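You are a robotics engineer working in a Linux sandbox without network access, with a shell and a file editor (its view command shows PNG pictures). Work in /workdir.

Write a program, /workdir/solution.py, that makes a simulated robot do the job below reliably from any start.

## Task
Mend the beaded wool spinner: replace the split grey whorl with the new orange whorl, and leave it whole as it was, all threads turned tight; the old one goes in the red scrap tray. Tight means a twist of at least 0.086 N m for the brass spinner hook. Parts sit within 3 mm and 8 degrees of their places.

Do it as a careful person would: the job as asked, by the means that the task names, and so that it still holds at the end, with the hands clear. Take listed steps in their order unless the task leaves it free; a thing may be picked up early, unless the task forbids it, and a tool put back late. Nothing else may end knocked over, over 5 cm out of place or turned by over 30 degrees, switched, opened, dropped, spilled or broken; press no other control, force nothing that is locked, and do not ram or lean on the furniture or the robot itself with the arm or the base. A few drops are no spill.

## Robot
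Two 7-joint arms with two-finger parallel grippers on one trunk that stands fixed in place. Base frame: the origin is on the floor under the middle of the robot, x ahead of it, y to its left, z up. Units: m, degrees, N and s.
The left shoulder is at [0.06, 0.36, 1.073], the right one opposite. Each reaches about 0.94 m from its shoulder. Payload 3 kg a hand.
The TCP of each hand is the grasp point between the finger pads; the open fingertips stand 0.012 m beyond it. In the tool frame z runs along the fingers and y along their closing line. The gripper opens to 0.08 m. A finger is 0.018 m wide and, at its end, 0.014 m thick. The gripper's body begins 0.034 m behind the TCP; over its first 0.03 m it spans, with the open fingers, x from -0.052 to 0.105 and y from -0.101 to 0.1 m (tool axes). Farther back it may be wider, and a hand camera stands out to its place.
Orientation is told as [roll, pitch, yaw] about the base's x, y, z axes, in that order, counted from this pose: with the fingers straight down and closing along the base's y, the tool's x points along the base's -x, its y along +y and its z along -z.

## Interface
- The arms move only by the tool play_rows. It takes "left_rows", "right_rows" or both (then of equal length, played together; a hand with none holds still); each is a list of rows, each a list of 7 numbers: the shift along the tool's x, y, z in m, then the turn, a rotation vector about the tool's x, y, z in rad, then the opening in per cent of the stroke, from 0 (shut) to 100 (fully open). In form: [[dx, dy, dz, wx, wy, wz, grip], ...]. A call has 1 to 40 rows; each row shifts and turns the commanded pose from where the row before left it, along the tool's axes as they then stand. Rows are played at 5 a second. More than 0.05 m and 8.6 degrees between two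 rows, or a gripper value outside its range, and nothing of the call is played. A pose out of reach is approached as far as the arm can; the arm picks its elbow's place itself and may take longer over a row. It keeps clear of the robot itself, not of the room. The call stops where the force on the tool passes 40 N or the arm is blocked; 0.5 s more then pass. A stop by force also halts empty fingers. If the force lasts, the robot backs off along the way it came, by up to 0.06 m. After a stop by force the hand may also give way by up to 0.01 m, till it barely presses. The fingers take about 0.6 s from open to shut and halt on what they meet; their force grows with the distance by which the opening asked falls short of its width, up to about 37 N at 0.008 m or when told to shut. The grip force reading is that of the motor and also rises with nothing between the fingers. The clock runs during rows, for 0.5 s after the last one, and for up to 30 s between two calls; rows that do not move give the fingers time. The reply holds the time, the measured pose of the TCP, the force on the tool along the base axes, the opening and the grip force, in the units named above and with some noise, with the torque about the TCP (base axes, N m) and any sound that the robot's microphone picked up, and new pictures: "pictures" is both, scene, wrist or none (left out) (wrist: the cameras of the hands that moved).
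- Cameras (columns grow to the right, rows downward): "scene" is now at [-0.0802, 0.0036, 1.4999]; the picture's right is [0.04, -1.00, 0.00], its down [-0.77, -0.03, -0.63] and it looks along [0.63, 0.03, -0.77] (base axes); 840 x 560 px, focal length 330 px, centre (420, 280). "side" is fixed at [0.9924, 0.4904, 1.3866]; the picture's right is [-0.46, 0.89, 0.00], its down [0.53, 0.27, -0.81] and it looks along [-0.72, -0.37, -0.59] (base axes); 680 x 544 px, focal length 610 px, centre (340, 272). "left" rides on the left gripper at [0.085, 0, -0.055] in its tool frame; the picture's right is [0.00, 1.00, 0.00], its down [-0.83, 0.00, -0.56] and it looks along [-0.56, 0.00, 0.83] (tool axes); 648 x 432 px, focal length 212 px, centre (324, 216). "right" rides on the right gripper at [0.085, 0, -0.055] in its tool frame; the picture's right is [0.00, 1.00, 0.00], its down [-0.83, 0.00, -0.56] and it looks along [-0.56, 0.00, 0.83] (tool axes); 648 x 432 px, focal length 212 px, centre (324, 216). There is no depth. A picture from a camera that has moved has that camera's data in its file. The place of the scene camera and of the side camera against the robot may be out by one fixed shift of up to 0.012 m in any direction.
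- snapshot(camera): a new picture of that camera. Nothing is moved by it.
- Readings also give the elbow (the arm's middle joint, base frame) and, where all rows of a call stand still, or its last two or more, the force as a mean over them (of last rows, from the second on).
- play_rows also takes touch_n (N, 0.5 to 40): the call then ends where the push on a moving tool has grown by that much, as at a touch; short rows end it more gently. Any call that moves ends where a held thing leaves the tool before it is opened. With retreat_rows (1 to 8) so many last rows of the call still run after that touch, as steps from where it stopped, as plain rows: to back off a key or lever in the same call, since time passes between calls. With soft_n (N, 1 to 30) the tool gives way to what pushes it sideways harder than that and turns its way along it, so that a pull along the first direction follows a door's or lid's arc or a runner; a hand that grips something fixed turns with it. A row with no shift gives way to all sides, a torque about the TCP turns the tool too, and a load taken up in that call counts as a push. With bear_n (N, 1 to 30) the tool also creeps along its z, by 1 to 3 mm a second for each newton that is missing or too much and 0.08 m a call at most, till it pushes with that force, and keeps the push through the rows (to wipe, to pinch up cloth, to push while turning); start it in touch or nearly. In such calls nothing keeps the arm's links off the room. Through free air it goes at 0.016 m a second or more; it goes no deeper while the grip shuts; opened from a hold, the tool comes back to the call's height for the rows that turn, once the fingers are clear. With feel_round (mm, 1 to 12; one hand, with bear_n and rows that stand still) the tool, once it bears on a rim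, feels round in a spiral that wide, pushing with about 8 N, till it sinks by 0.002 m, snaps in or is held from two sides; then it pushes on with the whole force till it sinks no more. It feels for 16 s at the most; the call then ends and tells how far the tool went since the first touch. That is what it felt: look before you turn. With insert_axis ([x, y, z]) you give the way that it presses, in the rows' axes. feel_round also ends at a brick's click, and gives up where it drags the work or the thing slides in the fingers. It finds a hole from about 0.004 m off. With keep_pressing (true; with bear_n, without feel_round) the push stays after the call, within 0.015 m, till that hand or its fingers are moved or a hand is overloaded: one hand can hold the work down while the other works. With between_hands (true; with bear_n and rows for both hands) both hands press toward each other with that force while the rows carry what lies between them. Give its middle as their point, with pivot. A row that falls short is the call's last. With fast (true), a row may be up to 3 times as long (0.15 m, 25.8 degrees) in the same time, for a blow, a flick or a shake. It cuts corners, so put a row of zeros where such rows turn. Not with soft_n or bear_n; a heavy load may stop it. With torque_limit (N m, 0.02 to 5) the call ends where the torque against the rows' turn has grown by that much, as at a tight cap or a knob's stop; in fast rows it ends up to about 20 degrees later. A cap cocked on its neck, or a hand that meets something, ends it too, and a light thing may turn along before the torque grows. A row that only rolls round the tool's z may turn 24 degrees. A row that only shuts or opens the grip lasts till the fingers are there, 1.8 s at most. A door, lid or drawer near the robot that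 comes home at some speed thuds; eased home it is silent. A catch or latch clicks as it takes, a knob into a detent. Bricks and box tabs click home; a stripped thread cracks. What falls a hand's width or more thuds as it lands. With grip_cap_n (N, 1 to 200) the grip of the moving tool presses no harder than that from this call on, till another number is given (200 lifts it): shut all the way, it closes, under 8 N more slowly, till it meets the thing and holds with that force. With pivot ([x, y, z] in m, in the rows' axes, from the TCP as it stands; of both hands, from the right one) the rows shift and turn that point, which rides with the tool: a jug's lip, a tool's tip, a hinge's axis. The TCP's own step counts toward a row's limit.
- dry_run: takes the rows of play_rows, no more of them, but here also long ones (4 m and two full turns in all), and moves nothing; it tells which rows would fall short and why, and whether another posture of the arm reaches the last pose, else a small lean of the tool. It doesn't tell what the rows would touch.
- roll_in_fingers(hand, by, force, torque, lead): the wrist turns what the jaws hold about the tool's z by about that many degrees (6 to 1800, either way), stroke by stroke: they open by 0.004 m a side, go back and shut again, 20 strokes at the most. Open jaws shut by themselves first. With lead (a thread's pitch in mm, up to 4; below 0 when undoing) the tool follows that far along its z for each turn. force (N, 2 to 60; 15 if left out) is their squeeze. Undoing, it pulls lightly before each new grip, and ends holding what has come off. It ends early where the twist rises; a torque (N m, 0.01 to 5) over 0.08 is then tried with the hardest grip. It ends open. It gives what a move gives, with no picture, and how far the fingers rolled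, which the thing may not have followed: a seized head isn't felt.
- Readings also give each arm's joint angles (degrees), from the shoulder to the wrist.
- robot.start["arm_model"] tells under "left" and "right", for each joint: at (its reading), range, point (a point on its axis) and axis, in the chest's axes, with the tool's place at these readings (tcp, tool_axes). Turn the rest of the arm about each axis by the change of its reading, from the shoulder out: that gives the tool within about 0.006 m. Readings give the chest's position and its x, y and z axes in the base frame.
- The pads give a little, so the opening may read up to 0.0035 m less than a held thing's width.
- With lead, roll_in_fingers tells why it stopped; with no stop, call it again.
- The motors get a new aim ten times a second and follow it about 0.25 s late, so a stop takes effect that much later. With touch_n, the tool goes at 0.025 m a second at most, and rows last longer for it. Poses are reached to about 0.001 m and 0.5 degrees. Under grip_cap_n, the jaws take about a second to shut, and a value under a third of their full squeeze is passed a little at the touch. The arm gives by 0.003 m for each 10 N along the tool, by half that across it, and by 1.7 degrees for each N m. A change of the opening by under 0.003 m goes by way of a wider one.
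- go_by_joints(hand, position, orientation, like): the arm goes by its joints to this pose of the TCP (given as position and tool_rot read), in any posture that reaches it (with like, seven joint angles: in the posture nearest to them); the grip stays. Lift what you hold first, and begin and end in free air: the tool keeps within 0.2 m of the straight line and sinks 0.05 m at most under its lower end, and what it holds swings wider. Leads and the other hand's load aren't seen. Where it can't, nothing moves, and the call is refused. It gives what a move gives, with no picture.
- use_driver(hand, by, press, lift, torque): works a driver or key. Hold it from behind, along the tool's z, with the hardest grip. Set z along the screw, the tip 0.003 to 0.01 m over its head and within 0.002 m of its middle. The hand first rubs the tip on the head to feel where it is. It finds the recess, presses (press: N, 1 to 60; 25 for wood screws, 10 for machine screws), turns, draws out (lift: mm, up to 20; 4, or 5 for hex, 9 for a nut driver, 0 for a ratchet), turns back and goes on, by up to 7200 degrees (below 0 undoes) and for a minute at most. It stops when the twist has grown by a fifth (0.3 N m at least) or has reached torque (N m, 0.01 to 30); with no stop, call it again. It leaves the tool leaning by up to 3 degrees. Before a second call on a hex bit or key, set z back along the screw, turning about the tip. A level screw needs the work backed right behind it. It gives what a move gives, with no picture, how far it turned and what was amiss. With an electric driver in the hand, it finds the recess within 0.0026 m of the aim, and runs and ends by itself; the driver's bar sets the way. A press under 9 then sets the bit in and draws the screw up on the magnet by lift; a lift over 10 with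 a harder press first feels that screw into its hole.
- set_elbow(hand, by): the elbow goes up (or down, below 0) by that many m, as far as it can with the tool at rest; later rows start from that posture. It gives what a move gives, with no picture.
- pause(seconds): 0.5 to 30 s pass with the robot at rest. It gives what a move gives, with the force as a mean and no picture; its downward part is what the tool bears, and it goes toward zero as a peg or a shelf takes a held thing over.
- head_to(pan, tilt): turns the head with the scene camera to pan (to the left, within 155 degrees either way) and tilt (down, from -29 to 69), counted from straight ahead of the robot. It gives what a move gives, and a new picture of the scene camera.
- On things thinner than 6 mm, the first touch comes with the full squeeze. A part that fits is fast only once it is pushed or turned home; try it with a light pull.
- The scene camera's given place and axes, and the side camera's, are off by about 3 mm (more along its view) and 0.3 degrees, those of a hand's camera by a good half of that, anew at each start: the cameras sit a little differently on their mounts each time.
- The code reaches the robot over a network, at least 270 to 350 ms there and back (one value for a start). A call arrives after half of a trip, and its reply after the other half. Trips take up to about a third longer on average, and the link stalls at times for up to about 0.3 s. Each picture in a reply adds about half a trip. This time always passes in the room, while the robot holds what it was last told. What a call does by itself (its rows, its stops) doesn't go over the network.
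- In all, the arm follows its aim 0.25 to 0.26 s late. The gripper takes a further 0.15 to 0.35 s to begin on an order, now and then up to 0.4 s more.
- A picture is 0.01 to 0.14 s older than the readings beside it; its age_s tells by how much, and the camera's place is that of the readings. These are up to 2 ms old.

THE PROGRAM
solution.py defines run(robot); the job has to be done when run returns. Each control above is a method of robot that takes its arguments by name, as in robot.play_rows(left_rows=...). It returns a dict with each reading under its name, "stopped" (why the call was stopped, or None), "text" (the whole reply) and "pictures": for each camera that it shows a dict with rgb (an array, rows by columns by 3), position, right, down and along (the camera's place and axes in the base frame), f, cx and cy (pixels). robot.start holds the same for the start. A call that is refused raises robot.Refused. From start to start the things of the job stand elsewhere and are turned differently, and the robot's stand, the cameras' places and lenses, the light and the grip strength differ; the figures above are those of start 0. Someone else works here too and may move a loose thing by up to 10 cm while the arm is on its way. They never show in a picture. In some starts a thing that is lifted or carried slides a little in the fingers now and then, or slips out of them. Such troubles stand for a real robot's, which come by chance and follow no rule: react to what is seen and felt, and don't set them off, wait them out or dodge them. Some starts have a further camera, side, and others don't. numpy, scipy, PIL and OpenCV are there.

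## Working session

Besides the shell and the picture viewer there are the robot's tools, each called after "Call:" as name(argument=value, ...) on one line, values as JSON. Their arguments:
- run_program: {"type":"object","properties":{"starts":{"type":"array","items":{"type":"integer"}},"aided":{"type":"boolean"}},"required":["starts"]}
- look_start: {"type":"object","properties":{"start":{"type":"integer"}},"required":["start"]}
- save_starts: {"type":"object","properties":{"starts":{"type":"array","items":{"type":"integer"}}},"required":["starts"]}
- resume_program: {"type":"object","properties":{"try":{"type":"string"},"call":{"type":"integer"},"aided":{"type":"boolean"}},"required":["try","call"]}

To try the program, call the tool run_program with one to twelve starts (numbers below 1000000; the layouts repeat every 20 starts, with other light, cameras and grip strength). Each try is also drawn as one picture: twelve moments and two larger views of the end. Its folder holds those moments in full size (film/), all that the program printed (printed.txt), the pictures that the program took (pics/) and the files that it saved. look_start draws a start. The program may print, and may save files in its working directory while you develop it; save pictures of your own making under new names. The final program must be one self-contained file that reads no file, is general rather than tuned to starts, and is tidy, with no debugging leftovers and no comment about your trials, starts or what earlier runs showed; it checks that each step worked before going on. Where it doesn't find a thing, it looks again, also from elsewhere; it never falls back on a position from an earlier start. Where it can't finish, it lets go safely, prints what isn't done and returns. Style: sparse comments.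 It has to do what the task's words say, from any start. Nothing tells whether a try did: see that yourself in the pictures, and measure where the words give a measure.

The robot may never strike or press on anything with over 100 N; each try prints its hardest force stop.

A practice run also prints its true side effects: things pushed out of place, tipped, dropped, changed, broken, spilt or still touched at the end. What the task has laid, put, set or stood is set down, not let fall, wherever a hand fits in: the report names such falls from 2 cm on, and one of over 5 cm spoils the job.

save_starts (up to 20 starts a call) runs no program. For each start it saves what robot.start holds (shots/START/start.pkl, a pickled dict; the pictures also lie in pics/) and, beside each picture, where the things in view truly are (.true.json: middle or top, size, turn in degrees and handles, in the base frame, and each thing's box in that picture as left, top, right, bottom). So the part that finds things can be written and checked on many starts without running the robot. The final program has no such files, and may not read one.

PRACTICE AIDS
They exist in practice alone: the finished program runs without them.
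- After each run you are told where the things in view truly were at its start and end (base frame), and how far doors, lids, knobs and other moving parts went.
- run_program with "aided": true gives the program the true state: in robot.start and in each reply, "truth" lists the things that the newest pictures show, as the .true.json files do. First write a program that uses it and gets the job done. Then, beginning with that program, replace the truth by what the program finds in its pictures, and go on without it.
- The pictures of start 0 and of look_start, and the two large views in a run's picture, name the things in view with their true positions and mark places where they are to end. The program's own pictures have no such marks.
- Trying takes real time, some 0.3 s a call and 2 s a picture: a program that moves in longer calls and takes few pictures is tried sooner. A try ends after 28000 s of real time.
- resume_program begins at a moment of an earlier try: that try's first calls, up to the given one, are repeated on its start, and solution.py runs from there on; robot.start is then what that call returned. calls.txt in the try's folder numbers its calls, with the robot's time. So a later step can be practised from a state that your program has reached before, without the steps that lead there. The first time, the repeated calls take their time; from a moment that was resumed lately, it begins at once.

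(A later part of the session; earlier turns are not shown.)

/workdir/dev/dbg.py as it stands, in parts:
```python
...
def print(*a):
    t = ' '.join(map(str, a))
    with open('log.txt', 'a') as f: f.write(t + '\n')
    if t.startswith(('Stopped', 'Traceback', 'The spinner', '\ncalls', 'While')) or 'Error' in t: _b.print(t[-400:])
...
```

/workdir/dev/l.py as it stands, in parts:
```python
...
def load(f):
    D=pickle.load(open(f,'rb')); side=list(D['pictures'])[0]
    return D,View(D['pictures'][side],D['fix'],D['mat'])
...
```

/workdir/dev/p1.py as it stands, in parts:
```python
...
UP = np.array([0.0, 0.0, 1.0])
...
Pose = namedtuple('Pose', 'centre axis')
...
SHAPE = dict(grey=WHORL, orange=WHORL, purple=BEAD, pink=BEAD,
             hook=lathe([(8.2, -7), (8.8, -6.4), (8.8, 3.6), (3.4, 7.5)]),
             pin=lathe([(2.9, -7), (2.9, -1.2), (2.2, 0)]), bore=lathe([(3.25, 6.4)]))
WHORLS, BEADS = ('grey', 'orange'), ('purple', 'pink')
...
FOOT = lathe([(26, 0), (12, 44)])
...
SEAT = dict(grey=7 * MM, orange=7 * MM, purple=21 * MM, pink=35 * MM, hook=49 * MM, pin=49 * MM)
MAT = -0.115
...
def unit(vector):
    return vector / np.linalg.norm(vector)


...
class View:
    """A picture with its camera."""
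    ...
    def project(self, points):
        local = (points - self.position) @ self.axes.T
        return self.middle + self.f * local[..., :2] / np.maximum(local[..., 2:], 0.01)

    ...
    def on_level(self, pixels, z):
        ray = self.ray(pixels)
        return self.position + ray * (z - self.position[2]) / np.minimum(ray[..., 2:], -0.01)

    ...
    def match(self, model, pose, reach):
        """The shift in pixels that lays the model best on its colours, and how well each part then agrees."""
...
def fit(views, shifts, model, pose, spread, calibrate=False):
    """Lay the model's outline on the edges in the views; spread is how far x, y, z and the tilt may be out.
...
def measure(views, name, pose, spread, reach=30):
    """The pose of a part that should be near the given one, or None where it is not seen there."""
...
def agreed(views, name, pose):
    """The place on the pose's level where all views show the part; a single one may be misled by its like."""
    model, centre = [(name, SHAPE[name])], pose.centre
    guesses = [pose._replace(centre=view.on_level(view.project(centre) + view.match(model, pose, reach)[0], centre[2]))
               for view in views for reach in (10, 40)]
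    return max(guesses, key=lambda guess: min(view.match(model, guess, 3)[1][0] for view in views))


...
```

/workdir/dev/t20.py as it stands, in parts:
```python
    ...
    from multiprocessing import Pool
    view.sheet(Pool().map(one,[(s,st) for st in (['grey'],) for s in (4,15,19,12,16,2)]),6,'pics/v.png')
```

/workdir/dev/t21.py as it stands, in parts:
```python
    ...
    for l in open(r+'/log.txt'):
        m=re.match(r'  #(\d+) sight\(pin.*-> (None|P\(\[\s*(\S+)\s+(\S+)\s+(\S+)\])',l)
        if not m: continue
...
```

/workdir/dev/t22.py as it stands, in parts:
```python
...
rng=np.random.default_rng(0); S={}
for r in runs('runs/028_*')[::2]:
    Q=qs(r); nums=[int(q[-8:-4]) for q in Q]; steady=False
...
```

```bash
cd /workdir; for r in 128 138 102 121 132; do echo "== $r"; awk '/bring\(orange/{p=1} /tighten/{p=0} p' runs/032_start$r/log.txt | grep -E "peck|note_grasp|sight\(pin|in hand|plan_grip|comes_off|lie " | cut -c1-200; done
```

```text
== 128
  #245 plan_grip(orange,P([ 0.5482 -0.0061  0.7573] [-0. -0.])) -> (-30.0000,-12,0.0682,[ 0.0018 -0.      0.0084]) 
  #261 note_grasp(orange,P([ 0.548  -0.0053  0.7552] [ 0.1 -0. ])) -> None [orange [0.548, -0.005, 0.755] y150.0 t0] grasp [1.7321 0.     8.4267] lp -12.2 w 0.0532
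  !! #268 in hand orange off [-0.5  0.1 -0.6] tilt 12 pitch 0 w 0.0532
  #272 sight(pin,-27.7623,-12.1650) -> P([ 0.6009 -0.0275  0.9113] [0. 0.]) [shaft [0.601, -0.03, 0.83] y-137.0 t2] collar [ 0.6026 -0.031 ] grasp [1.3657 0.     9.1269]
  #276 peck([ 0.6009 -0.0275  0.9113],0.0070) -> 0.0076 off [-0.   0.6 -7.6] F [-0.4, -0.7, -0.5]
  #292 plan_grip(purple,P([ 0.5265 -0.1021  0.7569] [ 0. -0.])) -> (-190.0000,10,0.0331,[-0.0015 -0.      0.0083]) 
  #298 lie purple tilt 0 az 0 [purple [0.526, -0.103, 0.755] y39.0 t0] views 2
  #304 note_grasp(purple,P([ 0.5257 -0.1021  0.7541] [-0. -0.])) -> None [purple [0.526, -0.102, 0.755] y40.0 t0] grasp [-1.2974 -0.      8.5506] lp 9.7 w 0.0172
  !! #311 in hand purple off [1.  0.  1.1] tilt 15 pitch 0 w 0.017
  !! #315 in hand purple off [ 2.6  0.6 -1.8] tilt 12 pitch 10 w 0.017
  #315 sight(pin,-187.7812,9.6987) -> P([ 0.6026 -0.0298  0.9115] [-0.  0.]) [shaft [0.602, -0.031, 0.83] y-134.0 t0] collar [ 0.6026 -0.0307] grasp [-2.4915  0.     11.4749]
  #318 peck([ 0.6026 -0.0298  0.9115],0.0070) -> -0.0015 off [0.1 0.3 1.5] F [-0.6, -1.2, 0.8]
  #326 peck([ 0.6026 -0.0298  0.9115],0.0070) -> -0.0015 off [0.2 0.  1.5] F [-0.4, 0.5, -0.2]
  #334 peck([ 0.6041 -0.03    0.9115],0.0070) -> -0.0015 off [-0.  -0.7  1.5] F [-0.5, -0.8, 1.0]
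  #342 peck([ 0.6012 -0.0296  0.9115],0.0070) -> -0.0012 off [-0.1 -0.7  1.2] F [0.1, 0.1, 0.3]
  #347 peck([ 0.6025 -0.031   0.9115],0.0070) -> -0.0011 off [ 0.  -0.3  1.1] F [-0.4, -0.4, 1.0]
  #351 peck([ 0.6028 -0.0286  0.9115],0.0070) -> -0.0019 off [0.2 0.3 1.9] F [0.9, 0.5, 0.5]
  #356 peck([ 0.6056 -0.0302  0.9115],0.0070) -> -0.0015 off [-0.2  0.2  1.5] F [0.6, 0.2, -0.2]
  #364 peck([ 0.5997 -0.0294  0.9115],0.0070) -> 0.0072 off [-0.3 -0.5 -7.2] F [0.2, 0.0, 0.6]
  #380 plan_grip(pink,P([ 0.5048 -0.0686  0.7566] [ 0. -0.])) -> (10.0000,0,0.0331,[-0.    -0.     0.007]) 
  #386 lie pink tilt 0 az 0 [pink [0.504, -0.069, 0.755] y52.0 t0] views 2
  #396 note_grasp(pink,P([ 0.5047 -0.0684  0.755 ] [-0. -0.])) -> None [pink [0.504, -0.069, 0.755] y52.0 t0] grasp [0.5975 0.     7.0014] lp 0.1 w 0.0175
  #403 sight(pin,12.2428,0.1036) -> P([ 0.6025 -0.03    0.9116] [-0.  0.]) [shaft [0.602, -0.031, 0.83] y-134.0 t0] collar [ 0.6027 -0.0308] grasp [0.5975 0.     7.0014]
  #411 peck([ 0.6025 -0.03    0.9116],0.0070) -> 0.0085 off [-0.9 -0.2 -8.5] F [-0.9, -0.3, -0.3]
  #419 sight(pink,None) -> P([ 0.6029 -0.0309  0.8977] [-0. -0.]) [pink [0.602, -0.031, 0.898] y54.0 t0] collar [ 0.6026 -0.0308]
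  #425 plan_grip(hook,P([ 0.5658 -0.1274  0.7652] [-0.  0.])) -> (50.0000,0,0.0316,[-0.    -0.     0.007]) 
  #431 lie hook tilt 0 az 0 [hook [0.565, -0.127, 0.763] y84.0 t0] views 2
  #438 note_grasp(hook,P([ 0.5654 -0.1271  0.7551] [ 0. -0.])) -> None [hook [0.565, -0.127, 0.763] y84.0 t0] grasp [ 0.2081 -0.      6.6224] lp -0.1 w 0.017
  !! #451 in hand hook off [-0.5 -0.1  2.4] tilt 0 pitch 0 w 0.0171
  #451 sight(pin,66.2275) -> P([ 0.6036 -0.0305  0.9114] [0. 0.]) [shaft [0.603, -0.031, 0.83] y-133.0 t0] collar [ 0.6026 -0.0308] grasp [0.2081 0.     6.6224]
  #456 peck([ 0.6036 -0.0305  0.9114],0.0050) -> -0.0017 off [-0.2  0.1  1.7] F [-0.6, 0.9, -0.3]
  #463 comes_off() -> False z 0.9271 holder [ 0.6025 -0.0308  0.8294] F [0.2, 0.4, -0.7]
== 138
  #242 plan_grip(orange,P([ 0.6891 -0.032   0.7562] [0. 0.])) -> (-10.0000,-12,0.0682,[ 0.0018 -0.      0.0084]) 
  #257 note_grasp(orange,P([ 0.6886 -0.0315  0.755 ] [ 0. -0.])) -> None [orange [0.688, -0.031, 0.756] y82.0 t0] grasp [2.1385 0.     7.8222] lp -12.2 w 0.0529
  !! #264 in hand orange off [-0.4 -0.2 -0.2] tilt 12 pitch 0 w 0.0529
  #268 sight(pin,-7.4828,-12.2241) -> P([ 0.7472 -0.0457  0.9116] [-0. -0.]) [shaft [0.747, -0.046, 0.83] y-89.0 t0] collar [ 0.7479 -0.0461] grasp [2.3222 0.     7.3503]
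  #274 peck([ 0.7472 -0.0457  0.9116],0.0070) -> 0.0082 off [ 0.1  0.3 -8.2] F [-0.4, -0.2, 0.4]
  #290 plan_grip(purple,P([0.6997 0.0665 0.7547] [-0. -0.])) -> (160.0000,0,0.0331,[-0.    -0.     0.007]) 
  #296 lie purple tilt 0 az 0 [purple [0.7, 0.066, 0.755] y-95.0 t0] views 2
  #302 note_grasp(purple,P([0.6997 0.0664 0.7544] [-0. -0.])) -> None [purple [0.7, 0.066, 0.755] y-96.0 t2] grasp [ 0.0939 -0.      6.9805] lp 0.2 w 0.0173
  #309 sight(pin,162.5567,0.2003) -> P([ 0.7482 -0.0452  0.9118] [-0. -0.]) [shaft [0.748, -0.046, 0.83] y-89.0 t0] collar [ 0.7479 -0.0456] grasp [0.0939 0.     6.9805]
  #317 peck([ 0.7482 -0.0452  0.9118],0.0070) -> 0.0074 off [-0.1 -0.8 -7.4] F [0.2, -0.4, -0.3]
  #331 plan_grip(pink,P([ 0.713  -0.144   0.7569] [-0.  0.])) -> (60.0000,0,0.0331,[-0.    -0.     0.007]) 
  #337 lie pink tilt 0 az 0 [pink [0.712, -0.144, 0.755] y-1.0 t0] views 2
  #344 note_grasp(pink,P([ 0.7118 -0.1439  0.7554] [-0.  0.])) -> None [pink [0.712, -0.144, 0.755] y-1.0 t0] grasp [0.559  0.     6.7231] lp -0.0 w 0.0175
  #351 sight(pin,62.5708,-0.0016) -> P([ 0.7482 -0.0457  0.9118] [0. 0.]) [shaft [0.747, -0.046, 0.83] y-89.0 t0] collar [ 0.7478 -0.0458] grasp [0.559  0.     6.7231]
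  #359 peck([ 0.7482 -0.0457  0.9118],0.0070) -> 0.0032 off [ 0.2  0.1 -3.2] F [-0.6, -0.8, 1.0]
  #367 peck([ 0.7482 -0.0457  0.9118],0.0070) -> 0.0031 off [-0.2  1.3 -3.1] F [-0.1, 0.5, 0.7]
  #375 peck([ 0.7475 -0.047   0.9118],0.0070) -> 0.0033 off [-0.  -0.4 -3.3] F [0.2, -0.6, -0.2]
  #383 peck([ 0.7489 -0.0443  0.9118],0.0070) -> 0.0032 off [ 0.4  0.  -3.2] F [-0.1, -0.6, 0.5]
  #391 peck([ 0.7472 -0.0451  0.9118],0.0070) -> 0.0034 off [ 0.4  0.3 -3.4] F [-0.1, 0.4, -0.1]
  #399 peck([ 0.7493 -0.0462  0.9118],0.0070) -> 0.0034 off [-0.2  0.6 -3.4] F [0.4, 0.0, 1.0]
  #403 peck([ 0.7468 -0.0483  0.9118],0.0070) -> 0.0035 off [ 0.7 -0.2 -3.5] F [0.6, -1.2, -0.1]
  #411 peck([ 0.7496 -0.043   0.9118],0.0070) -> 0.0034 off [ 0.6 -0.1 -3.4] F [0.2, -0.2, -0.3]
  !! #415 in hand pink off [ 1.  -0.3  2.8] tilt 17 pitch 0 w 0.0168
  !! #417 in hand pink off [-0.9 -0.2 -0. ] tilt 17 pitch -0 w 0.0168
  #417 sight(pin,62.5428,-0.0016) -> P([ 0.7489 -0.0416  0.9116] [ 0. -0.]) [shaft [0.748, -0.044, 0.83] y-96.0 t2] collar [ 0.7482 -0.0457] grasp [1.4434 0.     9.8229]
  #423 peck([ 0.7489 -0.0416  0.9116],0.0070) -> -0.0002 off [ 0.9 -0.1  0.2] F [0.2, -0.7, 0.1]
  #427 peck([ 0.7489 -0.0416  0.9116],0.0070) -> 0.0059 off [-0.2 -0.4 -5.9] F [-0.3, -1.9, 0.2]
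  #435 sight(pink,None) -> P([ 0.7471 -0.0462  0.8983] [-0. -0.]) [pink [0.747, -0.046, 0.898] y7.0 t0] collar [ 0.7477 -0.0455]
  #441 plan_grip(hook,P([ 0.7937 -0.1362  0.7598] [-0.  0.])) -> (140.0000,0,0.0316,[-0.    -0.     0.007]) 
  #447 lie hook tilt 0 az 0 [hook [0.792, -0.137, 0.763] y84.0 t0] views 2
  #457 note_grasp(hook,P([ 0.7925 -0.1372  0.7555] [ 0. -0.])) -> None [hook [0.792, -0.137, 0.763] y84.0 t0] grasp [-0.4724 -0.      6.8024] lp -0.1 w 0.0169
  #475 sight(pin,216.5693) -> P([ 0.7474 -0.0454  0.9119] [ 0. -0.]) [shaft [0.747, -0.046, 0.83] y-95.0 t0] collar [ 0.7476 -0.0452] grasp [-0.4724  0.      6.8024]
  #482 peck([ 0.7474 -0.0454  0.9119],0.0050) -> 0.0005 off [-0.5  0.2 -0.5] F [0.8, -0.4, 0.2]
  #486 comes_off() -> False z 0.9261 holder [ 0.7474 -0.0453  0.8301] F [0.4, -1.2, -0.3]
== 102
  #240 plan_grip(orange,P([ 0.4539 -0.037   0.7588] [-0. -0.])) -> (50.0000,0,0.0682,[-0.    -0.     0.007]) 
  #253 note_grasp(orange,P([ 0.4545 -0.0367  0.755 ] [-0. -0.])) -> None [orange [0.455, -0.036, 0.755] y-79.0 t0] grasp [-0.1792  0.      7.4621] lp -0.1 w 0.0526
  #260 sight(pin,53.9243,-0.0856) -> P([0.5279 0.0388 0.9118] [ 0. -0.]) [shaft [0.53, 0.041, 0.83] y-131.0 t2] collar [0.5309 0.0413] grasp [-0.9141  0.      7.569 ]
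  #263 peck([0.5279 0.0388 0.9118],0.0070) -> 0.0074 off [-0.2  0.1 -7.4] F [0.4, -0.4, -0.6]
  #277 plan_grip(purple,P([ 0.521  -0.0573  0.7539] [-0. -0.])) -> (-50.0000,10,0.0331,[-0.0015 -0.      0.0083]) 
  #285 lie purple tilt 0 az 0 [purple [0.522, -0.056, 0.755] y-16.0 t0] views 2
  #292 note_grasp(purple,P([ 0.5211 -0.0568  0.7553] [ 0. -0.])) -> None [purple [0.521, -0.057, 0.755] y-16.0 t0] grasp [-1.2779 -0.      8.0466] lp 9.9 w 0.0172
  !! #299 in hand purple off [-0.7 -0.7  0.6] tilt 10 pitch 0 w 0.0172
  !! #303 in hand purple off [ 3.6  0.2 -1.6] tilt 0 pitch 10 w 0.0172
  #303 sight(pin,-46.1796,9.8982) -> P([0.5273 0.0386 0.9117] [-0. -0.]) [shaft [0.53, 0.041, 0.83] y-130.0 t2] collar [0.5307 0.0408] grasp [-4.962   0.      9.4604]
  #311 peck([0.5273 0.0386 0.9117],0.0070) -> 0.0010 off [ 0.6 -0.2 -1. ] F [-0.9, -0.1, 0.6]
  #319 peck([0.5273 0.0386 0.9117],0.0070) -> 0.0010 off [ 0.4 -0.6 -1. ] F [-0.2, 0.2, 0.3]
  #324 peck([0.5263 0.0396 0.9117],0.0070) -> 0.0011 off [-0.2  0.3 -1.1] F [0.2, -0.3, 0.5]
  #329 peck([0.5284 0.0375 0.9117],0.0070) -> 0.0077 off [ 0.6 -0.2 -7.7] F [0.7, -0.1, -0.5]
  #345 plan_grip(pink,P([0.4309 0.0192 0.7548] [0. 0.])) -> (-20.0000,0,0.0331,[-0.    -0.     0.007]) 
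  #351 lie pink tilt 0 az 0 [pink [0.432, 0.02, 0.755] y21.0 t0] views 2
  #357 note_grasp(pink,P([0.4313 0.0193 0.7549] [ 0. -0.])) -> None [pink [0.432, 0.019, 0.755] y21.0 t0] grasp [-0.5341 -0.      7.2203] lp 0.0 w 0.0175
  #364 sight(pin,-16.1387,0.0008) -> P([0.5278 0.0395 0.9118] [0.1 0. ]) [shaft [0.53, 0.041, 0.83] y-129.0 t1] collar [0.5307 0.0409] grasp [-0.5341  0.      7.2203]
  #368 peck([0.5278 0.0395 0.9118],0.0070) -> 0.0073 off [-0.2 -0.1 -7.3] F [-0.1, 0.1, 0.1]
  #376 sight(pink,None) -> P([0.5274 0.0383 0.8981] [ 0. -0.]) [pink [0.528, 0.039, 0.898] y24.0 t2] collar [0.5305 0.0409]
  #382 plan_grip(hook,P([0.5657 0.144  0.7637] [-0.  0.])) -> (-70.0000,0,0.0316,[-0.    -0.     0.007]) 
  #388 lie hook tilt 0 az 0 [hook [0.566, 0.144, 0.763] y-37.0 t0] views 2
  #394 note_grasp(hook,P([0.5655 0.144  0.7555] [-0.  0.])) -> None [hook [0.566, 0.144, 0.763] y-37.0 t0] grasp [-0.1159 -0.      7.3742] lp -0.1 w 0.0171
  #407 sight(pin,67.8462) -> P([0.5295 0.0379 0.9116] [-0. -0.]) [shaft [0.53, 0.04, 0.83] y-130.0 t1] collar [0.5304 0.0408] grasp [-0.1159  0.      7.3742]
  #410 peck([0.5295 0.0379 0.9116],0.0050) -> 0.0005 off [ 0.1  0.3 -0.5] F [1.4, 0.3, -0.7]
  #414 comes_off() -> False z 0.9256 holder [0.5304 0.0408 0.8295] F [-0.5, 0.0, 0.3]
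== 121
  #250 plan_grip(orange,P([ 0.5887 -0.0624  0.7589] [ 0. -0.])) -> (-220.0000,-6,0.0682,[ 0.0008 -0.      0.0078]) 
  #266 note_grasp(orange,P([ 0.5901 -0.0617  0.7554] [ 0. -0.])) -> None [orange [0.59, -0.061, 0.755] y-66.0 t0] grasp [0.2141 0.     7.7288] lp -6.3 w 0.0524
  !! #273 in hand orange off [-0.7 -0.2  0.1] tilt 6 pitch 0 w 0.0524
  #277 sight(pin,-216.9805,-6.2621) -> P([0.5648 0.0076 0.912 ] [-0. -0.]) [shaft [0.566, 0.006, 0.83] y-133.0 t2] collar [0.5676 0.0051] grasp [0.2583 0.     7.4573]
  #285 peck([0.5648 0.0076 0.912 ],0.0070) -> 0.0084 off [-0.9  0.5 -8.4] F [0.1, -0.9, 0.5]
  #301 plan_grip(purple,P([0.608  0.1194 0.7538] [ 0. -0.])) -> (-70.0000,0,0.0331,[-0.    -0.     0.007]) 
  #307 lie purple tilt 0 az 0 [purple [0.608, 0.118, 0.755] y140.0 t0] views 2
  #317 note_grasp(purple,P([0.6084 0.1187 0.7554] [-0. -0.])) -> None [purple [0.609, 0.118, 0.756] y141.0 t5] grasp [-0.8784  0.      6.0526] lp 0.3 w 0.0171
  !! #322 in hand purple off [ 0.7  0.1 -0.8] tilt 5 pitch 0 w 0.0171
  !! #324 in hand purple off [ 0.8 -0.1 -0.5] tilt 5 pitch 0 w 0.0171
  #324 sight(pin,-66.9643,0.3016) -> P([0.5646 0.0084 0.9119] [0. 0.]) [shaft [0.566, 0.006, 0.83] y-132.0 t2] collar [0.5674 0.0053] grasp [-0.8784  0.      6.0526]
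  #328 peck([0.5646 0.0084 0.9119],0.0070) -> -0.0004 off [-0.1  0.4  0.4] F [-0.4, 1.0, 1.0]
  #335 peck([0.5646 0.0084 0.9119],0.0070) -> 0.0019 off [-0.8 -0.1 -1.9] F [0.0, -0.4, -0.7]
  #343 peck([0.564  0.0098 0.9119],0.0070) -> 0.0003 off [ 0.1 -0.8 -0.3] F [0.5, -0.1, 1.1]
  #349 peck([0.5652 0.0071 0.9119],0.0070) -> 0.0080 off [ 0.2  0.1 -8. ] F [-0.3, -0.1, 0.8]
  #363 plan_grip(pink,P([ 0.5231 -0.0852  0.7547] [-0. -0.])) -> (-150.0000,0,0.0331,[-0.    -0.     0.007]) 
  #369 lie pink tilt 0 az 0 [pink [0.523, -0.085, 0.755] y-36.0 t0] views 2
  #375 note_grasp(pink,P([ 0.5237 -0.0846  0.7554] [0. 0.])) -> None [pink [0.523, -0.085, 0.755] y-36.0 t0] grasp [-0.0766  0.      6.4795] lp 0.0 w 0.0171
  !! #382 in hand pink off [-1.9  0.   0.2] tilt 0 pitch 0 w 0.0171
  #382 sight(pin,-146.9714,0.0022) -> P([0.5656 0.0083 0.9121] [ 0. -0.]) [shaft [0.566, 0.006, 0.83] y-131.0 t2] collar [0.5674 0.0052] grasp [-0.0766  0.      6.4795]
  #390 peck([0.5656 0.0083 0.9121],0.0070) -> 0.0077 off [ 0.6 -0.2 -7.7] F [0.3, -0.7, -0.6]
  #398 sight(pink,None) -> P([0.5648 0.0083 0.8979] [-0.  0.]) [pink [0.564, 0.008, 0.898] y-33.0 t2] collar [0.5676 0.0053]
  #404 plan_grip(hook,P([ 0.4691 -0.0318  0.7631] [-0.  0.])) -> (0.0000,0,0.0316,[-0.    -0.     0.007]) 
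  #410 lie hook tilt 0 az 0 [hook [0.47, -0.032, 0.763] y83.0 t0] views 2
  #420 note_grasp(hook,P([ 0.4696 -0.0311  0.7557] [ 0. -0.])) -> None [hook [0.47, -0.031, 0.763] y82.0 t0] grasp [0.0279 0.     6.8414] lp -0.0 w 0.017
  #434 sight(pin,67.0387) -> P([0.5694 0.0071 0.912 ] [ 0. -0.]) [shaft [0.568, 0.005, 0.83] y-131.0 t1] collar [0.5676 0.0053] grasp [0.0279 0.     6.8414]
  #441 peck([0.5694 0.0071 0.912 ],0.0050) -> 0.0006 off [-0.3 -0.4 -0.6] F [-0.9, 0.8, 0.2]
  #446 comes_off() -> False z 0.926 holder [0.5678 0.0052 0.8298] F [-0.4, 0.5, -0.7]
== 132
  #238 plan_grip(orange,P([ 0.5222 -0.0992  0.7593] [-0. -0.])) -> (-180.0000,0,0.0682,[-0.    -0.     0.007]) 
  #252 note_grasp(orange,P([ 0.5244 -0.0996  0.7561] [0. 0.])) -> None [orange [0.524, -0.1, 0.755] y40.0 t0] grasp [-0.7921  0.      7.7873] lp 0.0 w 0.0529
  #259 sight(pin,-178.4076,0.0372) -> P([ 0.6369 -0.0654  0.9122] [ 0. -0.]) [shaft [0.637, -0.066, 0.83] y-140.0 t0] collar [ 0.637  -0.0654] grasp [-0.7516  0.      8.1267]
  #263 peck([ 0.6369 -0.0654  0.9122],0.0070) -> 0.0070 off [ 0.7  1.1 -7. ] F [0.5, -0.2, -0.4]
  #277 plan_grip(purple,P([0.6407 0.0282 0.7545] [-0. -0.])) -> (-60.0000,0,0.0331,[-0.    -0.     0.007]) 
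  #283 lie purple tilt 0 az 0 [purple [0.641, 0.028, 0.755] y145.0 t0] views 2
  #293 note_grasp(purple,P([0.6406 0.0275 0.7547] [-0. -0.])) -> None [purple [0.64, 0.027, 0.756] y145.0 t7] grasp [-1.6374 -0.      6.7562] lp 0.1 w 0.0171
  !! #298 in hand purple off [ 1.8  0.5 -0.6] tilt 7 pitch 0 w 0.0175
  !! #300 in hand purple off [ 0.9  0.1 -1.1] tilt 7 pitch 0 w 0.0175
  #300 sight(pin,-58.4000,0.1031) -> P([ 0.6367 -0.0659  0.9122] [-0.  0.]) [shaft [0.637, -0.066, 0.83] y-140.0 t0] collar [ 0.637  -0.0653] grasp [-1.6374  0.      6.7562]
  #308 peck([ 0.6367 -0.0659  0.9122],0.0070) -> 0.0008 off [-0.4  0.3 -0.8] F [-0.1, 0.2, 0.0]
  #314 peck([ 0.6367 -0.0659  0.9122],0.0070) -> 0.0074 off [ 0.  -0.1 -7.4] F [-0.1, -0.2, -0.5]
  #328 plan_grip(pink,P([0.6895 0.0306 0.7544] [-0.  0.])) -> (-100.0000,0,0.0331,[-0.    -0.     0.007]) 
  #334 lie pink tilt 0 az 0 [pink [0.689, 0.03, 0.755] y-61.0 t0] views 2
  #344 note_grasp(pink,P([0.6886 0.0307 0.7554] [0. 0.])) -> None [pink [0.688, 0.03, 0.755] y-62.0 t0] grasp [-4.1838 -0.      7.9983] lp -0.4 w 0.0178
  !! #349 in hand pink off [ 3.7 -0.1  0.6] tilt 1 pitch 0 w 0.0178
  !! #351 in hand pink off [ 0.2 -0.2  2.7] tilt 22 pitch -0 w 0.0172
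  #351 sight(pin,-98.3925,-0.3986) -> P([ 0.6387 -0.0622  0.9121] [-0. -0.]) [shaft [0.638, -0.065, 0.83] y-137.0 t1] collar [ 0.6365 -0.0651] grasp [-2.1447  0.     12.8992]
  #356 peck([ 0.6387 -0.0622  0.9121],0.0070) -> -0.0006 off [ 0.  -0.3  0.6] F [0.1, -0.1, 0.2]
  #360 peck([ 0.6387 -0.0622  0.9121],0.0070) -> 0.0066 off [ 0.7 -1.1 -6.6] F [0.4, 0.2, 0.3]
  #368 sight(pink,None) -> P([ 0.6371 -0.065   0.8984] [-0. -0.]) [pink [0.638, -0.066, 0.898] y-53.0 t0] collar [ 0.6365 -0.065 ]
  #374 plan_grip(hook,P([ 0.7387 -0.0256  0.76  ] [ 0. -0.])) -> (60.0000,0,0.0316,[-0.    -0.     0.007]) 
  #380 lie hook tilt 0 az 0 [hook [0.738, -0.025, 0.763] y90.0 t0] views 2
  #390 note_grasp(hook,P([ 0.7369 -0.0246  0.7557] [ 0. -0.])) -> None [hook [0.737, -0.025, 0.763] y91.0 t0] grasp [0.7843 0.     6.7765] lp 0.1 w 0.0169
  !! #408 in hand hook off [-0.4 -0.4  2. ] tilt 0 pitch 0 w 0.0169
  #408 sight(pin,65.6074) -> P([ 0.6353 -0.0643  0.9121] [0. 0.]) [shaft [0.636, -0.065, 0.83] y-138.0 t0] collar [ 0.6365 -0.065 ] grasp [0.7843 0.     6.7765]
  #415 peck([ 0.6353 -0.0643  0.9121],0.0050) -> -0.0006 off [-0.2 -0.7  0.6] F [0.3, 0.1, 1.3]
  #420 comes_off() -> False z 0.9268 holder [ 0.637  -0.0649  0.8297] F [-0.7, -0.1, -0.2]
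```

```bash
cd /workdir; cat > dev/t23.py <<'EOF'
import pickle, sys, glob, numpy as np
sys.path.insert(0,'dev')
KEY = dict(hook='brass spinner hook', pink='pink spinner bead', purple='purple spinner bead')
from scipy.spatial.transform import Rotation
DOWN=np.diag([-1.,1,-1])
out=[]
for d in sorted(glob.glob('runs/02[58]_*')+glob.glob('runs/03[012]_*')):
    for f in sorted(glob.glob(d+'/q*.pkl')):
        q=pickle.load(open(f,'rb')); r=q.get('readings')
        if not r or not q.get('truth') or 'left' not in q['pictures']: continue
        if not (0.012<r['left_gripper_width']<0.021 and r['left_finger_force']>8): continue
        A=Rotation.from_euler('xyz', r['left_tool_rot'], degrees=True).as_matrix() @ DOWN
        T={t['name']:t for t in q['truth']}
        for n,k in KEY.items():
            if k in T:
                loc=(np.array(T[k]['centre'])-r['left_position'])@A
                if n=='hook': loc=loc-0.008*A[2]
                if abs(loc[0])<.012 and abs(loc[1])<.004 and 0<loc[2]<.017:
                    out.append(dict(f=f,name=n,held=q['held'],pic=q['pictures']['left'],fix=q['fix'],mat=q['mat'],A=A,p=np.array(r['left_position']),loc=loc,tilt=T[k]['tilt'],grasp=q['grasp']))
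print(len(out)); pickle.dump(out,open('/tmp/held.pkl','wb'))
EOF
python dev/t23.py; cat > /tmp/b.py <<'EOF'
import pickle,sys,numpy as np,cv2
sys.path.insert(0,'dev'); from full import *
D=pickle.load(open('/tmp/held.pkl','rb'))
want=['032_start102/q0292','032_start102/q0299','032_start102/q0303','032_start132/q0344','032_start132/q0349','032_start132/q0351','032_start128/q0304','032_start128/q0311','032_start128/q0315','032_start138/q0344','032_start138/q0351','032_start138/q0415','032_start121/q0317','032_start121/q0324','032_start121/q0382','032_start126/q0162']
T=[]
for w in want:
    for d in D:
        if w in d['f']:
            v=View(d['pic'],d['fix'],d['mat']); c=v.project(d['p']+d['A']@[0,0,.008])
            x,y=np.int32(c)-32; im=cv2.resize(np.uint8(np.clip(v.rgb[y:y+64,x:x+64,::-1]*1.4,0,255)),None,fx=5,fy=5,interpolation=cv2.INTER_CUBIC)
            t=(v.project(d['p']+d['A']@d['loc'])-[x,y]+.5)*5; cv2.circle(im,tuple(np.int32(t)),2,(0,255,0),-1)
            cv2.putText(im,f"{w[9:]} t{d['tilt']} {(d['loc']*1e3).round(0)}",(2,14),0,.45,(255,255,255),1); T.append(im)
while len(T)%4: T.append(T[0]*0)
cv2.imwrite('pics/v.png',np.vstack([np.hstack(T[i:i+4]) for i in range(0,len(T),4)]))
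EOF
python /tmp/b.py
```

```text
702
```

View /workdir/pics/v.png

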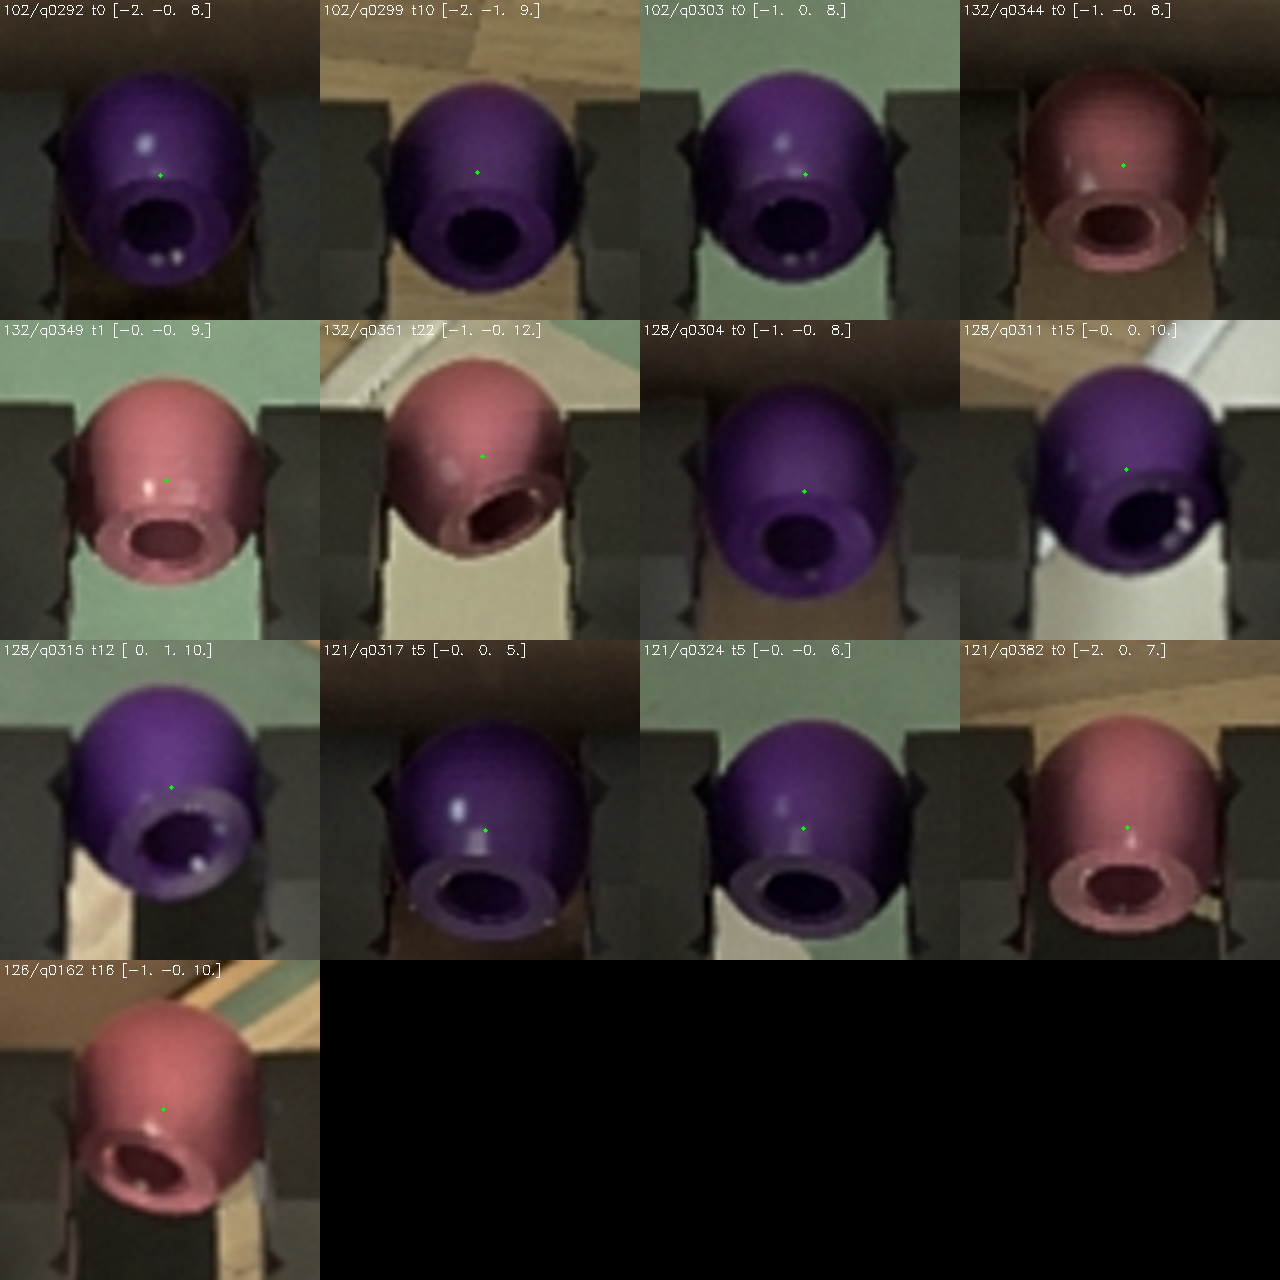

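```bash
cd /workdir; cat > dev/t24.py <<'EOF'
import pickle,sys,numpy as np,cv2
sys.path.insert(0,'dev'); from full import *
from multiprocessing import Pool
np.set_printoptions(suppress=True, precision=2, linewidth=200)
D=[d for d in pickle.load(open('/tmp/held.pkl','rb')) if d['name'] in BEADS]
def both(view,name,pose,spread,reach):
    pose=measure([view],name,pose,spread,reach=reach)
    if pose is None: return None
    bore=pose.centre+SHAPE['bore'][0,2]*pose.axis
    shift,score=view.match([('bore',SHAPE['bore'])],pose,8)
    if score[0]>0.2: pose=pose._replace(axis=unit(view.on_level(view.project(bore)+shift,bore[2])-pose.centre))
    p2=fit([view],[np.zeros(2)],[('bore',SHAPE['bore']),(name,SHAPE[name])],pose,(*spread[:3],0.1))[0]
    return pose,p2,score[0]
def one(i):
    d=D[i]; rng=np.random.default_rng(i); v=View(d['pic'],d['fix'],d['mat']); A,p=d['A'],d['p']; true=p+A@d['loc']; out={}
    if d['held'] is None:
        pr=Pose(true+rng.normal(0,.0005,3)*[1,1,.3],UP)
        for k,(sp,r) in dict(old=((.003,.003,.0002,.003),30),a=((.003,.003,.00005,.003),4),b=((.0003,.0003,.00005,.003),2),c=((.0001,.0001,.00003,.003),2)).items():
            s=measure([v],d['name'],pr,sp,reach=r); out['n'+k]=None if s is None else ((s.centre-true)@A*1e3,0)
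    elif d['grasp'] is not None:
        ax=A@d['grasp'][1]
        pr=Pose(true+rng.normal(0,.0003,3)+UP*rng.choice([0,0.003,0.005]),ax)
        for k,sp in dict(old=[.003]*4,a=(.0002,.0002,.004,.003),b=(.00005,.00005,.004,.003)).items():
            s=measure([v],d['name'],pr,sp,reach=25); out['h'+k]=None if s is None else ((s.centre-true)@A*1e3,0)
        s=both(v,d['name'],pr,(.00005,.00005,.004,.003),25)
        if s:
            for k,q in zip(('bore','fit'),s[:2]): out['h'+k]=((q.centre-true)@A*1e3,np.degrees(np.arccos(q.axis[2]))-d['tilt'],d['tilt'],s[2],q.axis@A)
    return out
if __name__=='__main__':
    R=Pool(8).map(one,range(len(D)))
    for k in sorted({k for r in R for k in r}):
        x=[r[k] for r in R if k in r]; ok=[a for a in x if a]; e=np.array([a[0] for a in ok]); t=np.array([a[1] for a in ok])
        print(k,len(x),len(ok),'mean',e.mean(0),'sd',e.std(0),'p98',np.percentile(abs(e),98,0),'max',abs(e).max(0),'tilt err',t.mean().round(1),t.std().round(1),np.percentile(abs(t),[90,98,100]))
    for d,r in zip(D,R):
        if 'hfit' in r and (d['tilt']>11 or abs(r['hfit'][1])>8): print(d['f'][5:],d['name'],d['tilt'],'bore',round(r['hbore'][1]),'fit',round(r['hfit'][1]),'score',round(float(r['hfit'][3]),2),r['hfit'][4],r['hfit'][0])
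EOF
nproc; time OMP_NUM_THREADS=1 python dev/t24.py
```

```text
2
ha 333 333 mean [-0.02 -0.    0.04] sd [0.3  0.29 0.58] p98 [0.71 0.64 1.28] max [0.99 0.75 2.11] tilt err 0.0 0.0 [0. 0. 0.]
hb 333 333 mean [-0.01 -0.03  0.09] sd [0.3  0.3  0.61] p98 [0.73 0.67 1.35] max [1.   0.91 2.16] tilt err 0.0 0.0 [0. 0. 0.]
hbore 333 333 mean [-0.01 -0.03  0.09] sd [0.3  0.3  0.61] p98 [0.73 0.67 1.35] max [1.   0.91 2.16] tilt err 3.3 23.3 [ 12.88  27.48 171.96]
hfit 333 333 mean [-0.01 -0.03 -0.02] sd [0.3  0.29 0.67] p98 [0.72 0.66 1.57] max [1.   0.88 3.21] tilt err 0.2 23.1 [  7.37  32.44 175.51]
hold 333 333 mean [-0.48  0.06  0.39] sd [1.22 0.58 0.71] p98 [2.99 1.3  1.78] max [3.87 1.55 2.49] tilt err 0.0 0.0 [0. 0. 0.]
na 204 204 mean [ 0.18  0.03 -0.02] sd [0.82 0.55 0.18] p98 [1.8  1.16 0.39] max [2.02 1.36 0.75] tilt err 0.0 0.0 [0. 0. 0.]
nb 204 204 mean [ 0.05  0.01 -0.02] sd [0.44 0.39 0.16] p98 [1.03 0.86 0.38] max [1.26 1.19 0.4 ] tilt err 0.0 0.0 [0. 0. 0.]
nc 204 204 mean [ 0.04  0.02 -0.02] sd [0.46 0.44 0.16] p98 [1.16 1.09 0.38] max [1.34 1.69 0.41] tilt err 0.0 0.0 [0. 0. 0.]
nold 204 204 mean [ 0.19  0.03 -0.01] sd [0.95 0.55 0.17] p98 [1.72 1.16 0.37] max [7.78 1.36 0.57] tilt err 0.0 0.0 [0. 0. 0.]
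025_start46/q0156.pkl pink 0 bore 27 fit 34 score 0.84 [-0.55 -0.09 -0.83] [-0.15  0.22  2.09]
025_start46/q0288.pkl purple 1 bore 12 fit 8 score 0.85 [ 0.03 -0.16 -0.99] [-0.5   0.35 -0.53]
025_start59/q0323.pkl pink 13 bore 3 fit 5 score 0.66 [ 0.02 -0.31 -0.95] [ 0.08  0.49 -0.03]
025_start59/q0325.pkl pink 13 bore 8 fit 7 score 0.69 [ 0.08 -0.32 -0.94] [ 0.11  0.07 -1.12]
025_start74/q0185.pkl purple 20 bore 4 fit 3 score 0.51 [ 0.03 -0.38 -0.92] [ 0.33 -0.25 -0.47]
028_start102/q0144.pkl pink 0 bore 11 fit 9 score 0.83 [ 0.   -0.16 -0.99] [ 0.59  0.41 -1.38]
028_start103/q0189.pkl purple 2 bore 13 fit 10 score 0.78 [ 0.01  0.2  -0.98] [ 0.25 -0.16 -0.76]
028_start105/q0339.pkl pink 0 bore 16 fit 12 score 0.91 [ 0.02 -0.2  -0.98] [ 0.36  0.34 -0.59]
028_start106/q0155.pkl pink 0 bore 11 fit 10 score 0.73 [ 0.02 -0.16 -0.99] [ 0.47 -0.19 -1.09]
028_start106/q0182.pkl purple 1 bore 12 fit 9 score 0.87 [ 0.04 -0.16 -0.99] [ 0.51 -0.44 -0.54]
028_start106/q0301.pkl purple 1 bore 12 fit 10 score 0.86 [ 0.05 -0.18 -0.98] [-0.06  0.35 -0.41]
028_start108/q0297.pkl purple 12 bore -4 fit -4 score 0.61 [ 0.03 -0.14 -0.99] [-0.13 -0.1   0.42]
028_start108/q0299.pkl purple 12 bore -6 fit -5 score 0.62 [ 0.04 -0.12 -0.99] [ 0.9  -0.63 -2.1 ]
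028_start108/q0342.pkl pink 12 bore -5 fit -10 score 0.56 [ 0.02 -0.03 -1.  ] [-0.32 -0.63 -0.73]
028_start108/q0344.pkl pink 12 bore -5 fit -5 score 0.75 [-0.   -0.12 -0.99] [-0.   -0.46 -1.26]
028_start109/q0150.pkl pink 24 bore -4 fit -5 score 0.66 [-0.03  0.32 -0.95] [-0.26  0.11 -0.13]
028_start112/q0342.pkl pink 0 bore 28 fit 31 score 0.87 [-0.51 -0.11 -0.85] [-0.13  0.21  3.21]
028_start119/q0336.pkl pink 18 bore 7 fit 16 score 0.75 [-0.55  0.04 -0.83] [-0.26  0.19  0.67]
028_start119/q0340.pkl pink 0 bore 13 fit 16 score 0.85 [-0.56  0.03 -0.83] [-0.38  0.47  0.46]
030_start110/q0320.pkl purple 162 bore -144 fit -146 score 0.64 [-0.28  0.   -0.96] [ 0.02  0.19 -0.66]
030_start110/q0324.pkl purple 180 bore -166 fit -165 score 0.77 [-0.55 -0.04 -0.83] [0.44 0.22 0.75]
030_start114/q0373.pkl pink 0 bore 13 fit 10 score 0.85 [ 0.05 -0.17 -0.98] [ 0.21  0.26 -1.83]
030_start114/q0793.pkl pink 2 bore 27 fit 32 score 0.91 [-0.53  0.16 -0.83] [0.26 0.05 2.52]
030_start114/q0938.pkl pink 0 bore 15 fit 8 score 0.81 [-0.09  0.13 -0.99] [-0.05 -0.34  0.55]
030_start114/q1112.pkl pink 2 bore 18 fit 9 score 0.83 [-0.18  0.05 -0.98] [ 0.39 -0.68  1.15]
030_start114/q1282.pkl pink 2 bore 26 fit 16 score 0.86 [-0.28  0.14 -0.95] [ 0.28 -0.15  1.12]
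030_start114/q1368.pkl pink 2 bore 20 fit 11 score 0.88 [-0.18  0.13 -0.97] [0.31 0.17 0.03]
030_start114/q1396.pkl pink 2 bore 26 fit 15 score 0.88 [-0.26  0.13 -0.96] [-0.23 -0.02  1.54]
030_start114/q1552.pkl pink 2 bore 10 fit 8 score 0.89 [ 0.06  0.17 -0.98] [-0.01 -0.77  0.41]
030_start114/q1963.pkl pink 1 bore 20 fit 11 score 0.91 [-0.18  0.11 -0.98] [ 0.45 -0.82  0.91]
030_start114/q2100.pkl pink 0 bore 10 fit 9 score 0.84 [-0.    0.16 -0.99] [ 0.39 -0.57 -0.06]
031_start113/q0408.pkl purple 178 bore -172 fit -175 score 0.81 [-0.01  0.05 -1.  ] [ 0.54 -0.34 -0.6 ]
031_start113/q0410.pkl purple 179 bore -172 fit -173 score 0.84 [ 0.04 -0.1  -0.99] [ 0.56  0.48 -0.69]
031_start114/q0334.pkl purple 174 bore -161 fit -166 score 0.9 [-0.13 -0.   -0.99] [-0.12  0.15 -0.47]
031_start114/q0338.pkl purple 179 bore -170 fit -176 score 0.87 [-0.14  0.04 -0.99] [ 0.18 -0.27 -0.9 ]
032_start102/q0364.pkl pink 0 bore 25 fit 14 score 0.88 [-0.17 -0.17 -0.97] [-0.89  0.08  1.35]
032_start125/q0384.pkl pink 18 bore 6 fit 7 score 0.86 [-0.42 -0.   -0.91] [-0.15 -0.14  0.2 ]
032_start125/q0388.pkl pink 1 bore 15 fit 15 score 0.83 [-0.54  0.1  -0.84] [ 0.52 -0.01  0.24]
032_start126/q0162.pkl pink 16 bore -3 fit -4 score 0.68 [-0.08 -0.2  -0.98] [ 0.13 -0.12  0.41]
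032_start128/q0186.pkl purple 19 bore 1 fit -5 score 0.61 [ 0.01 -0.24 -0.97] [-0.41  0.38  0.9 ]
032_start128/q0188.pkl purple 19 bore 0 fit -1 score 0.6 [ 0.09 -0.3  -0.95] [-0.09  0.33 -0.95]
032_start128/q0191.pkl purple 19 bore -6 fit -6 score 0.61 [ 0.02 -0.23 -0.97] [-0.12 -0.27 -0.89]
032_start128/q0311.pkl purple 15 bore -6 fit 1 score 0.65 [ 0.17  0.22 -0.96] [-0.22  0.18  0.28]
032_start128/q0315.pkl purple 12 bore -8 fit -5 score 0.8 [ 0.18  0.12 -0.98] [ 0.04 -0.11 -0.11]
032_start128/q0401.pkl pink 0 bore 22 fit 13 score 0.86 [-0.17  0.14 -0.98] [-0.37 -0.32  1.48]
032_start132/q0351.pkl pink 22 bore 3 fit -1 score 0.64 [-0.1   0.34 -0.94] [ 0.06 -0.36 -0.01]
032_start139/q0363.pkl pink 1 bore 7 fit 8 score 0.87 [ 0.1   0.12 -0.99] [-0.28 -0.27 -0.82]
real	0m36.247s
user	1m10.127s
sys	0m0.898s
```

```bash
cd /workdir; cat dev/t21.py; cat > dev/t25.py <<'EOF'
import pickle,sys,glob,re,numpy as np,cv2
sys.path.insert(0,'dev'); from full import *
from multiprocessing import Pool
np.set_printoptions(suppress=True, precision=2, linewidth=200)
J=[]
for d in sorted(glob.glob('runs/028_*')+glob.glob('runs/03[12]_*')):
    fs=sorted(glob.glob(d+'/q*.pkl')); ns=[int(f[-8:-4]) for f in fs]
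    for m in re.finditer(r'#(\d+) sight\(pin',open(d+'/log.txt').read()):
        i=ns.index(int(m.group(1))); J.append((fs[i-1],fs[i]))
def one(j):
    Q=[pickle.load(open(f,'rb')) for f in j]; V=[View(q['pictures']['left'],q['fix'],q['mat']) for q in Q]; q=Q[1]
    A=Rotation.from_euler('xyz', q['readings']['left_tool_rot'], degrees=True).as_matrix() @ DOWN
    e=Pose(q['collar']+SEAT['pin']*UP,UP)
    two=measure(V,'pin',agreed(V,'pin',e),(0.02,0.02,0.0003,0.01),reach=5)
    if two is None: return None
    out={}
    def feet(V):
        f,s,_=fit(V,np.zeros((len(V),2)),[('foot',FOOT)],Pose(q['collar']+MAT*UP,UP),(0.005,0.005,0.0002,0.001)); return f.centre,s
    for k,sz in (('z3',.0003),('z05',.00005)):
        s=measure(V[1:],'pin',agreed(V[1:],'pin',e),(0.02,0.02,sz,0.01),reach=5); out[k]=None if s is None else (s.centre-two.centre)@A*1e3
    s=measure(V,'pin',agreed(V,'pin',e),(0.02,0.02,.00005,0.01),reach=5); out['two05']=(s.centre-two.centre)@A*1e3
    s=measure(V[1:],'pin',e,(0.02,0.02,.00005,0.01),reach=10); out['r10']=None if s is None else (s.centre-two.centre)@A*1e3
    f1,s1=feet(V[1:]); f2,s2=feet(V)
    out['foot']=(f1-f2)@A*1e3 if s1>0.42 else None
    out['twoz']=(two.centre-e.centre)@A*1e3
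    return j[1],q['held'],out
if __name__=='__main__':
    R=[r for r in Pool(2).map(one,J) if r]
    for k in R[0][2]:
        e=np.array([r[2][k] for r in R if r[2][k] is not None]); good=e[abs(e).max(1)<5]
        print(k,len(R),len(e),len(good),'mean',good.mean(0),'sd',good.std(0),'p95',np.percentile(abs(e),95,0),'max',abs(e).max(0))
    for r in R:
        if any(r[2][k] is None or abs(r[2][k]).max()>1 for k in ('z05','r10')): print(r)
EOF
time OMP_NUM_THREADS=1 python dev/t25.py
```

```text
import sys,re,os; sys.path.insert(0,'dev')
from t12 import *
E=[]
for r in runs('runs/02[0-5]_*'):
    Q=qs(r); nums=[int(q[-8:-4]) for q in Q]
    for l in open(r+'/log.txt'):
        m=re.match(r'  #(\d+) sight\(pin.*-> (None|P\(\[\s*(\S+)\s+(\S+)\s+(\S+)\])',l)
        if not m: continue
        i=nums.index(int(m[1])); DV=[load2(q) for q in Q[i-1:i+1]]; V=[v for _,v in DV]; D=DV[-1][0]
        ex=Pose(D['collar']+SEAT['pin']*UP,UP)
        old=measure(V,'pin',ex,(0.02,0.02,0.0003,0.01),reach=40); g=agreed(V,'pin',ex); new=measure(V,'pin',g,(0.02,0.02,0.0003,0.01),reach=5)
        sc=[v.match([('pin',SHAPE['pin'])],g,5)[1][0] for v in V]
        t=tr(D,'shaft'); 
        d=None if old is None or new is None else span(old.centre-new.centre)
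        E.append(min(sc))
        if d is None or d>0.0003 or min(sc)<0.42: print(r,m[1],old and old.centre,new and new.centre,t and t['centre'],np.round(sc,2))
print(len(E),np.percentile(E,[0,5,50]))multiprocessing.pool.RemoteTraceback: 
"""
Traceback (most recent call last):
  File "/workdir/dev/t25.py", line 11, in one
    Q=[pickle.load(open(f,'rb')) for f in j]; V=[View(q['pictures']['left'],q['fix'],q['mat']) for q in Q]; q=Q[1]
                                                      ~~~~~~~~~~~~~^^^^^^^^
KeyError: 'left'
"""

The above exception was the direct cause of the following exception:

Traceback (most recent call last):
  File "/workdir/dev/t25.py", line 28, in <module>
    R=[r for r in Pool(2).map(one,J) if r]
                  ~~~~~~~~~~~^^^^^^^
KeyError: 'left'

real	0m15.367s
user	0m29.559s
sys	0m0.188s
```

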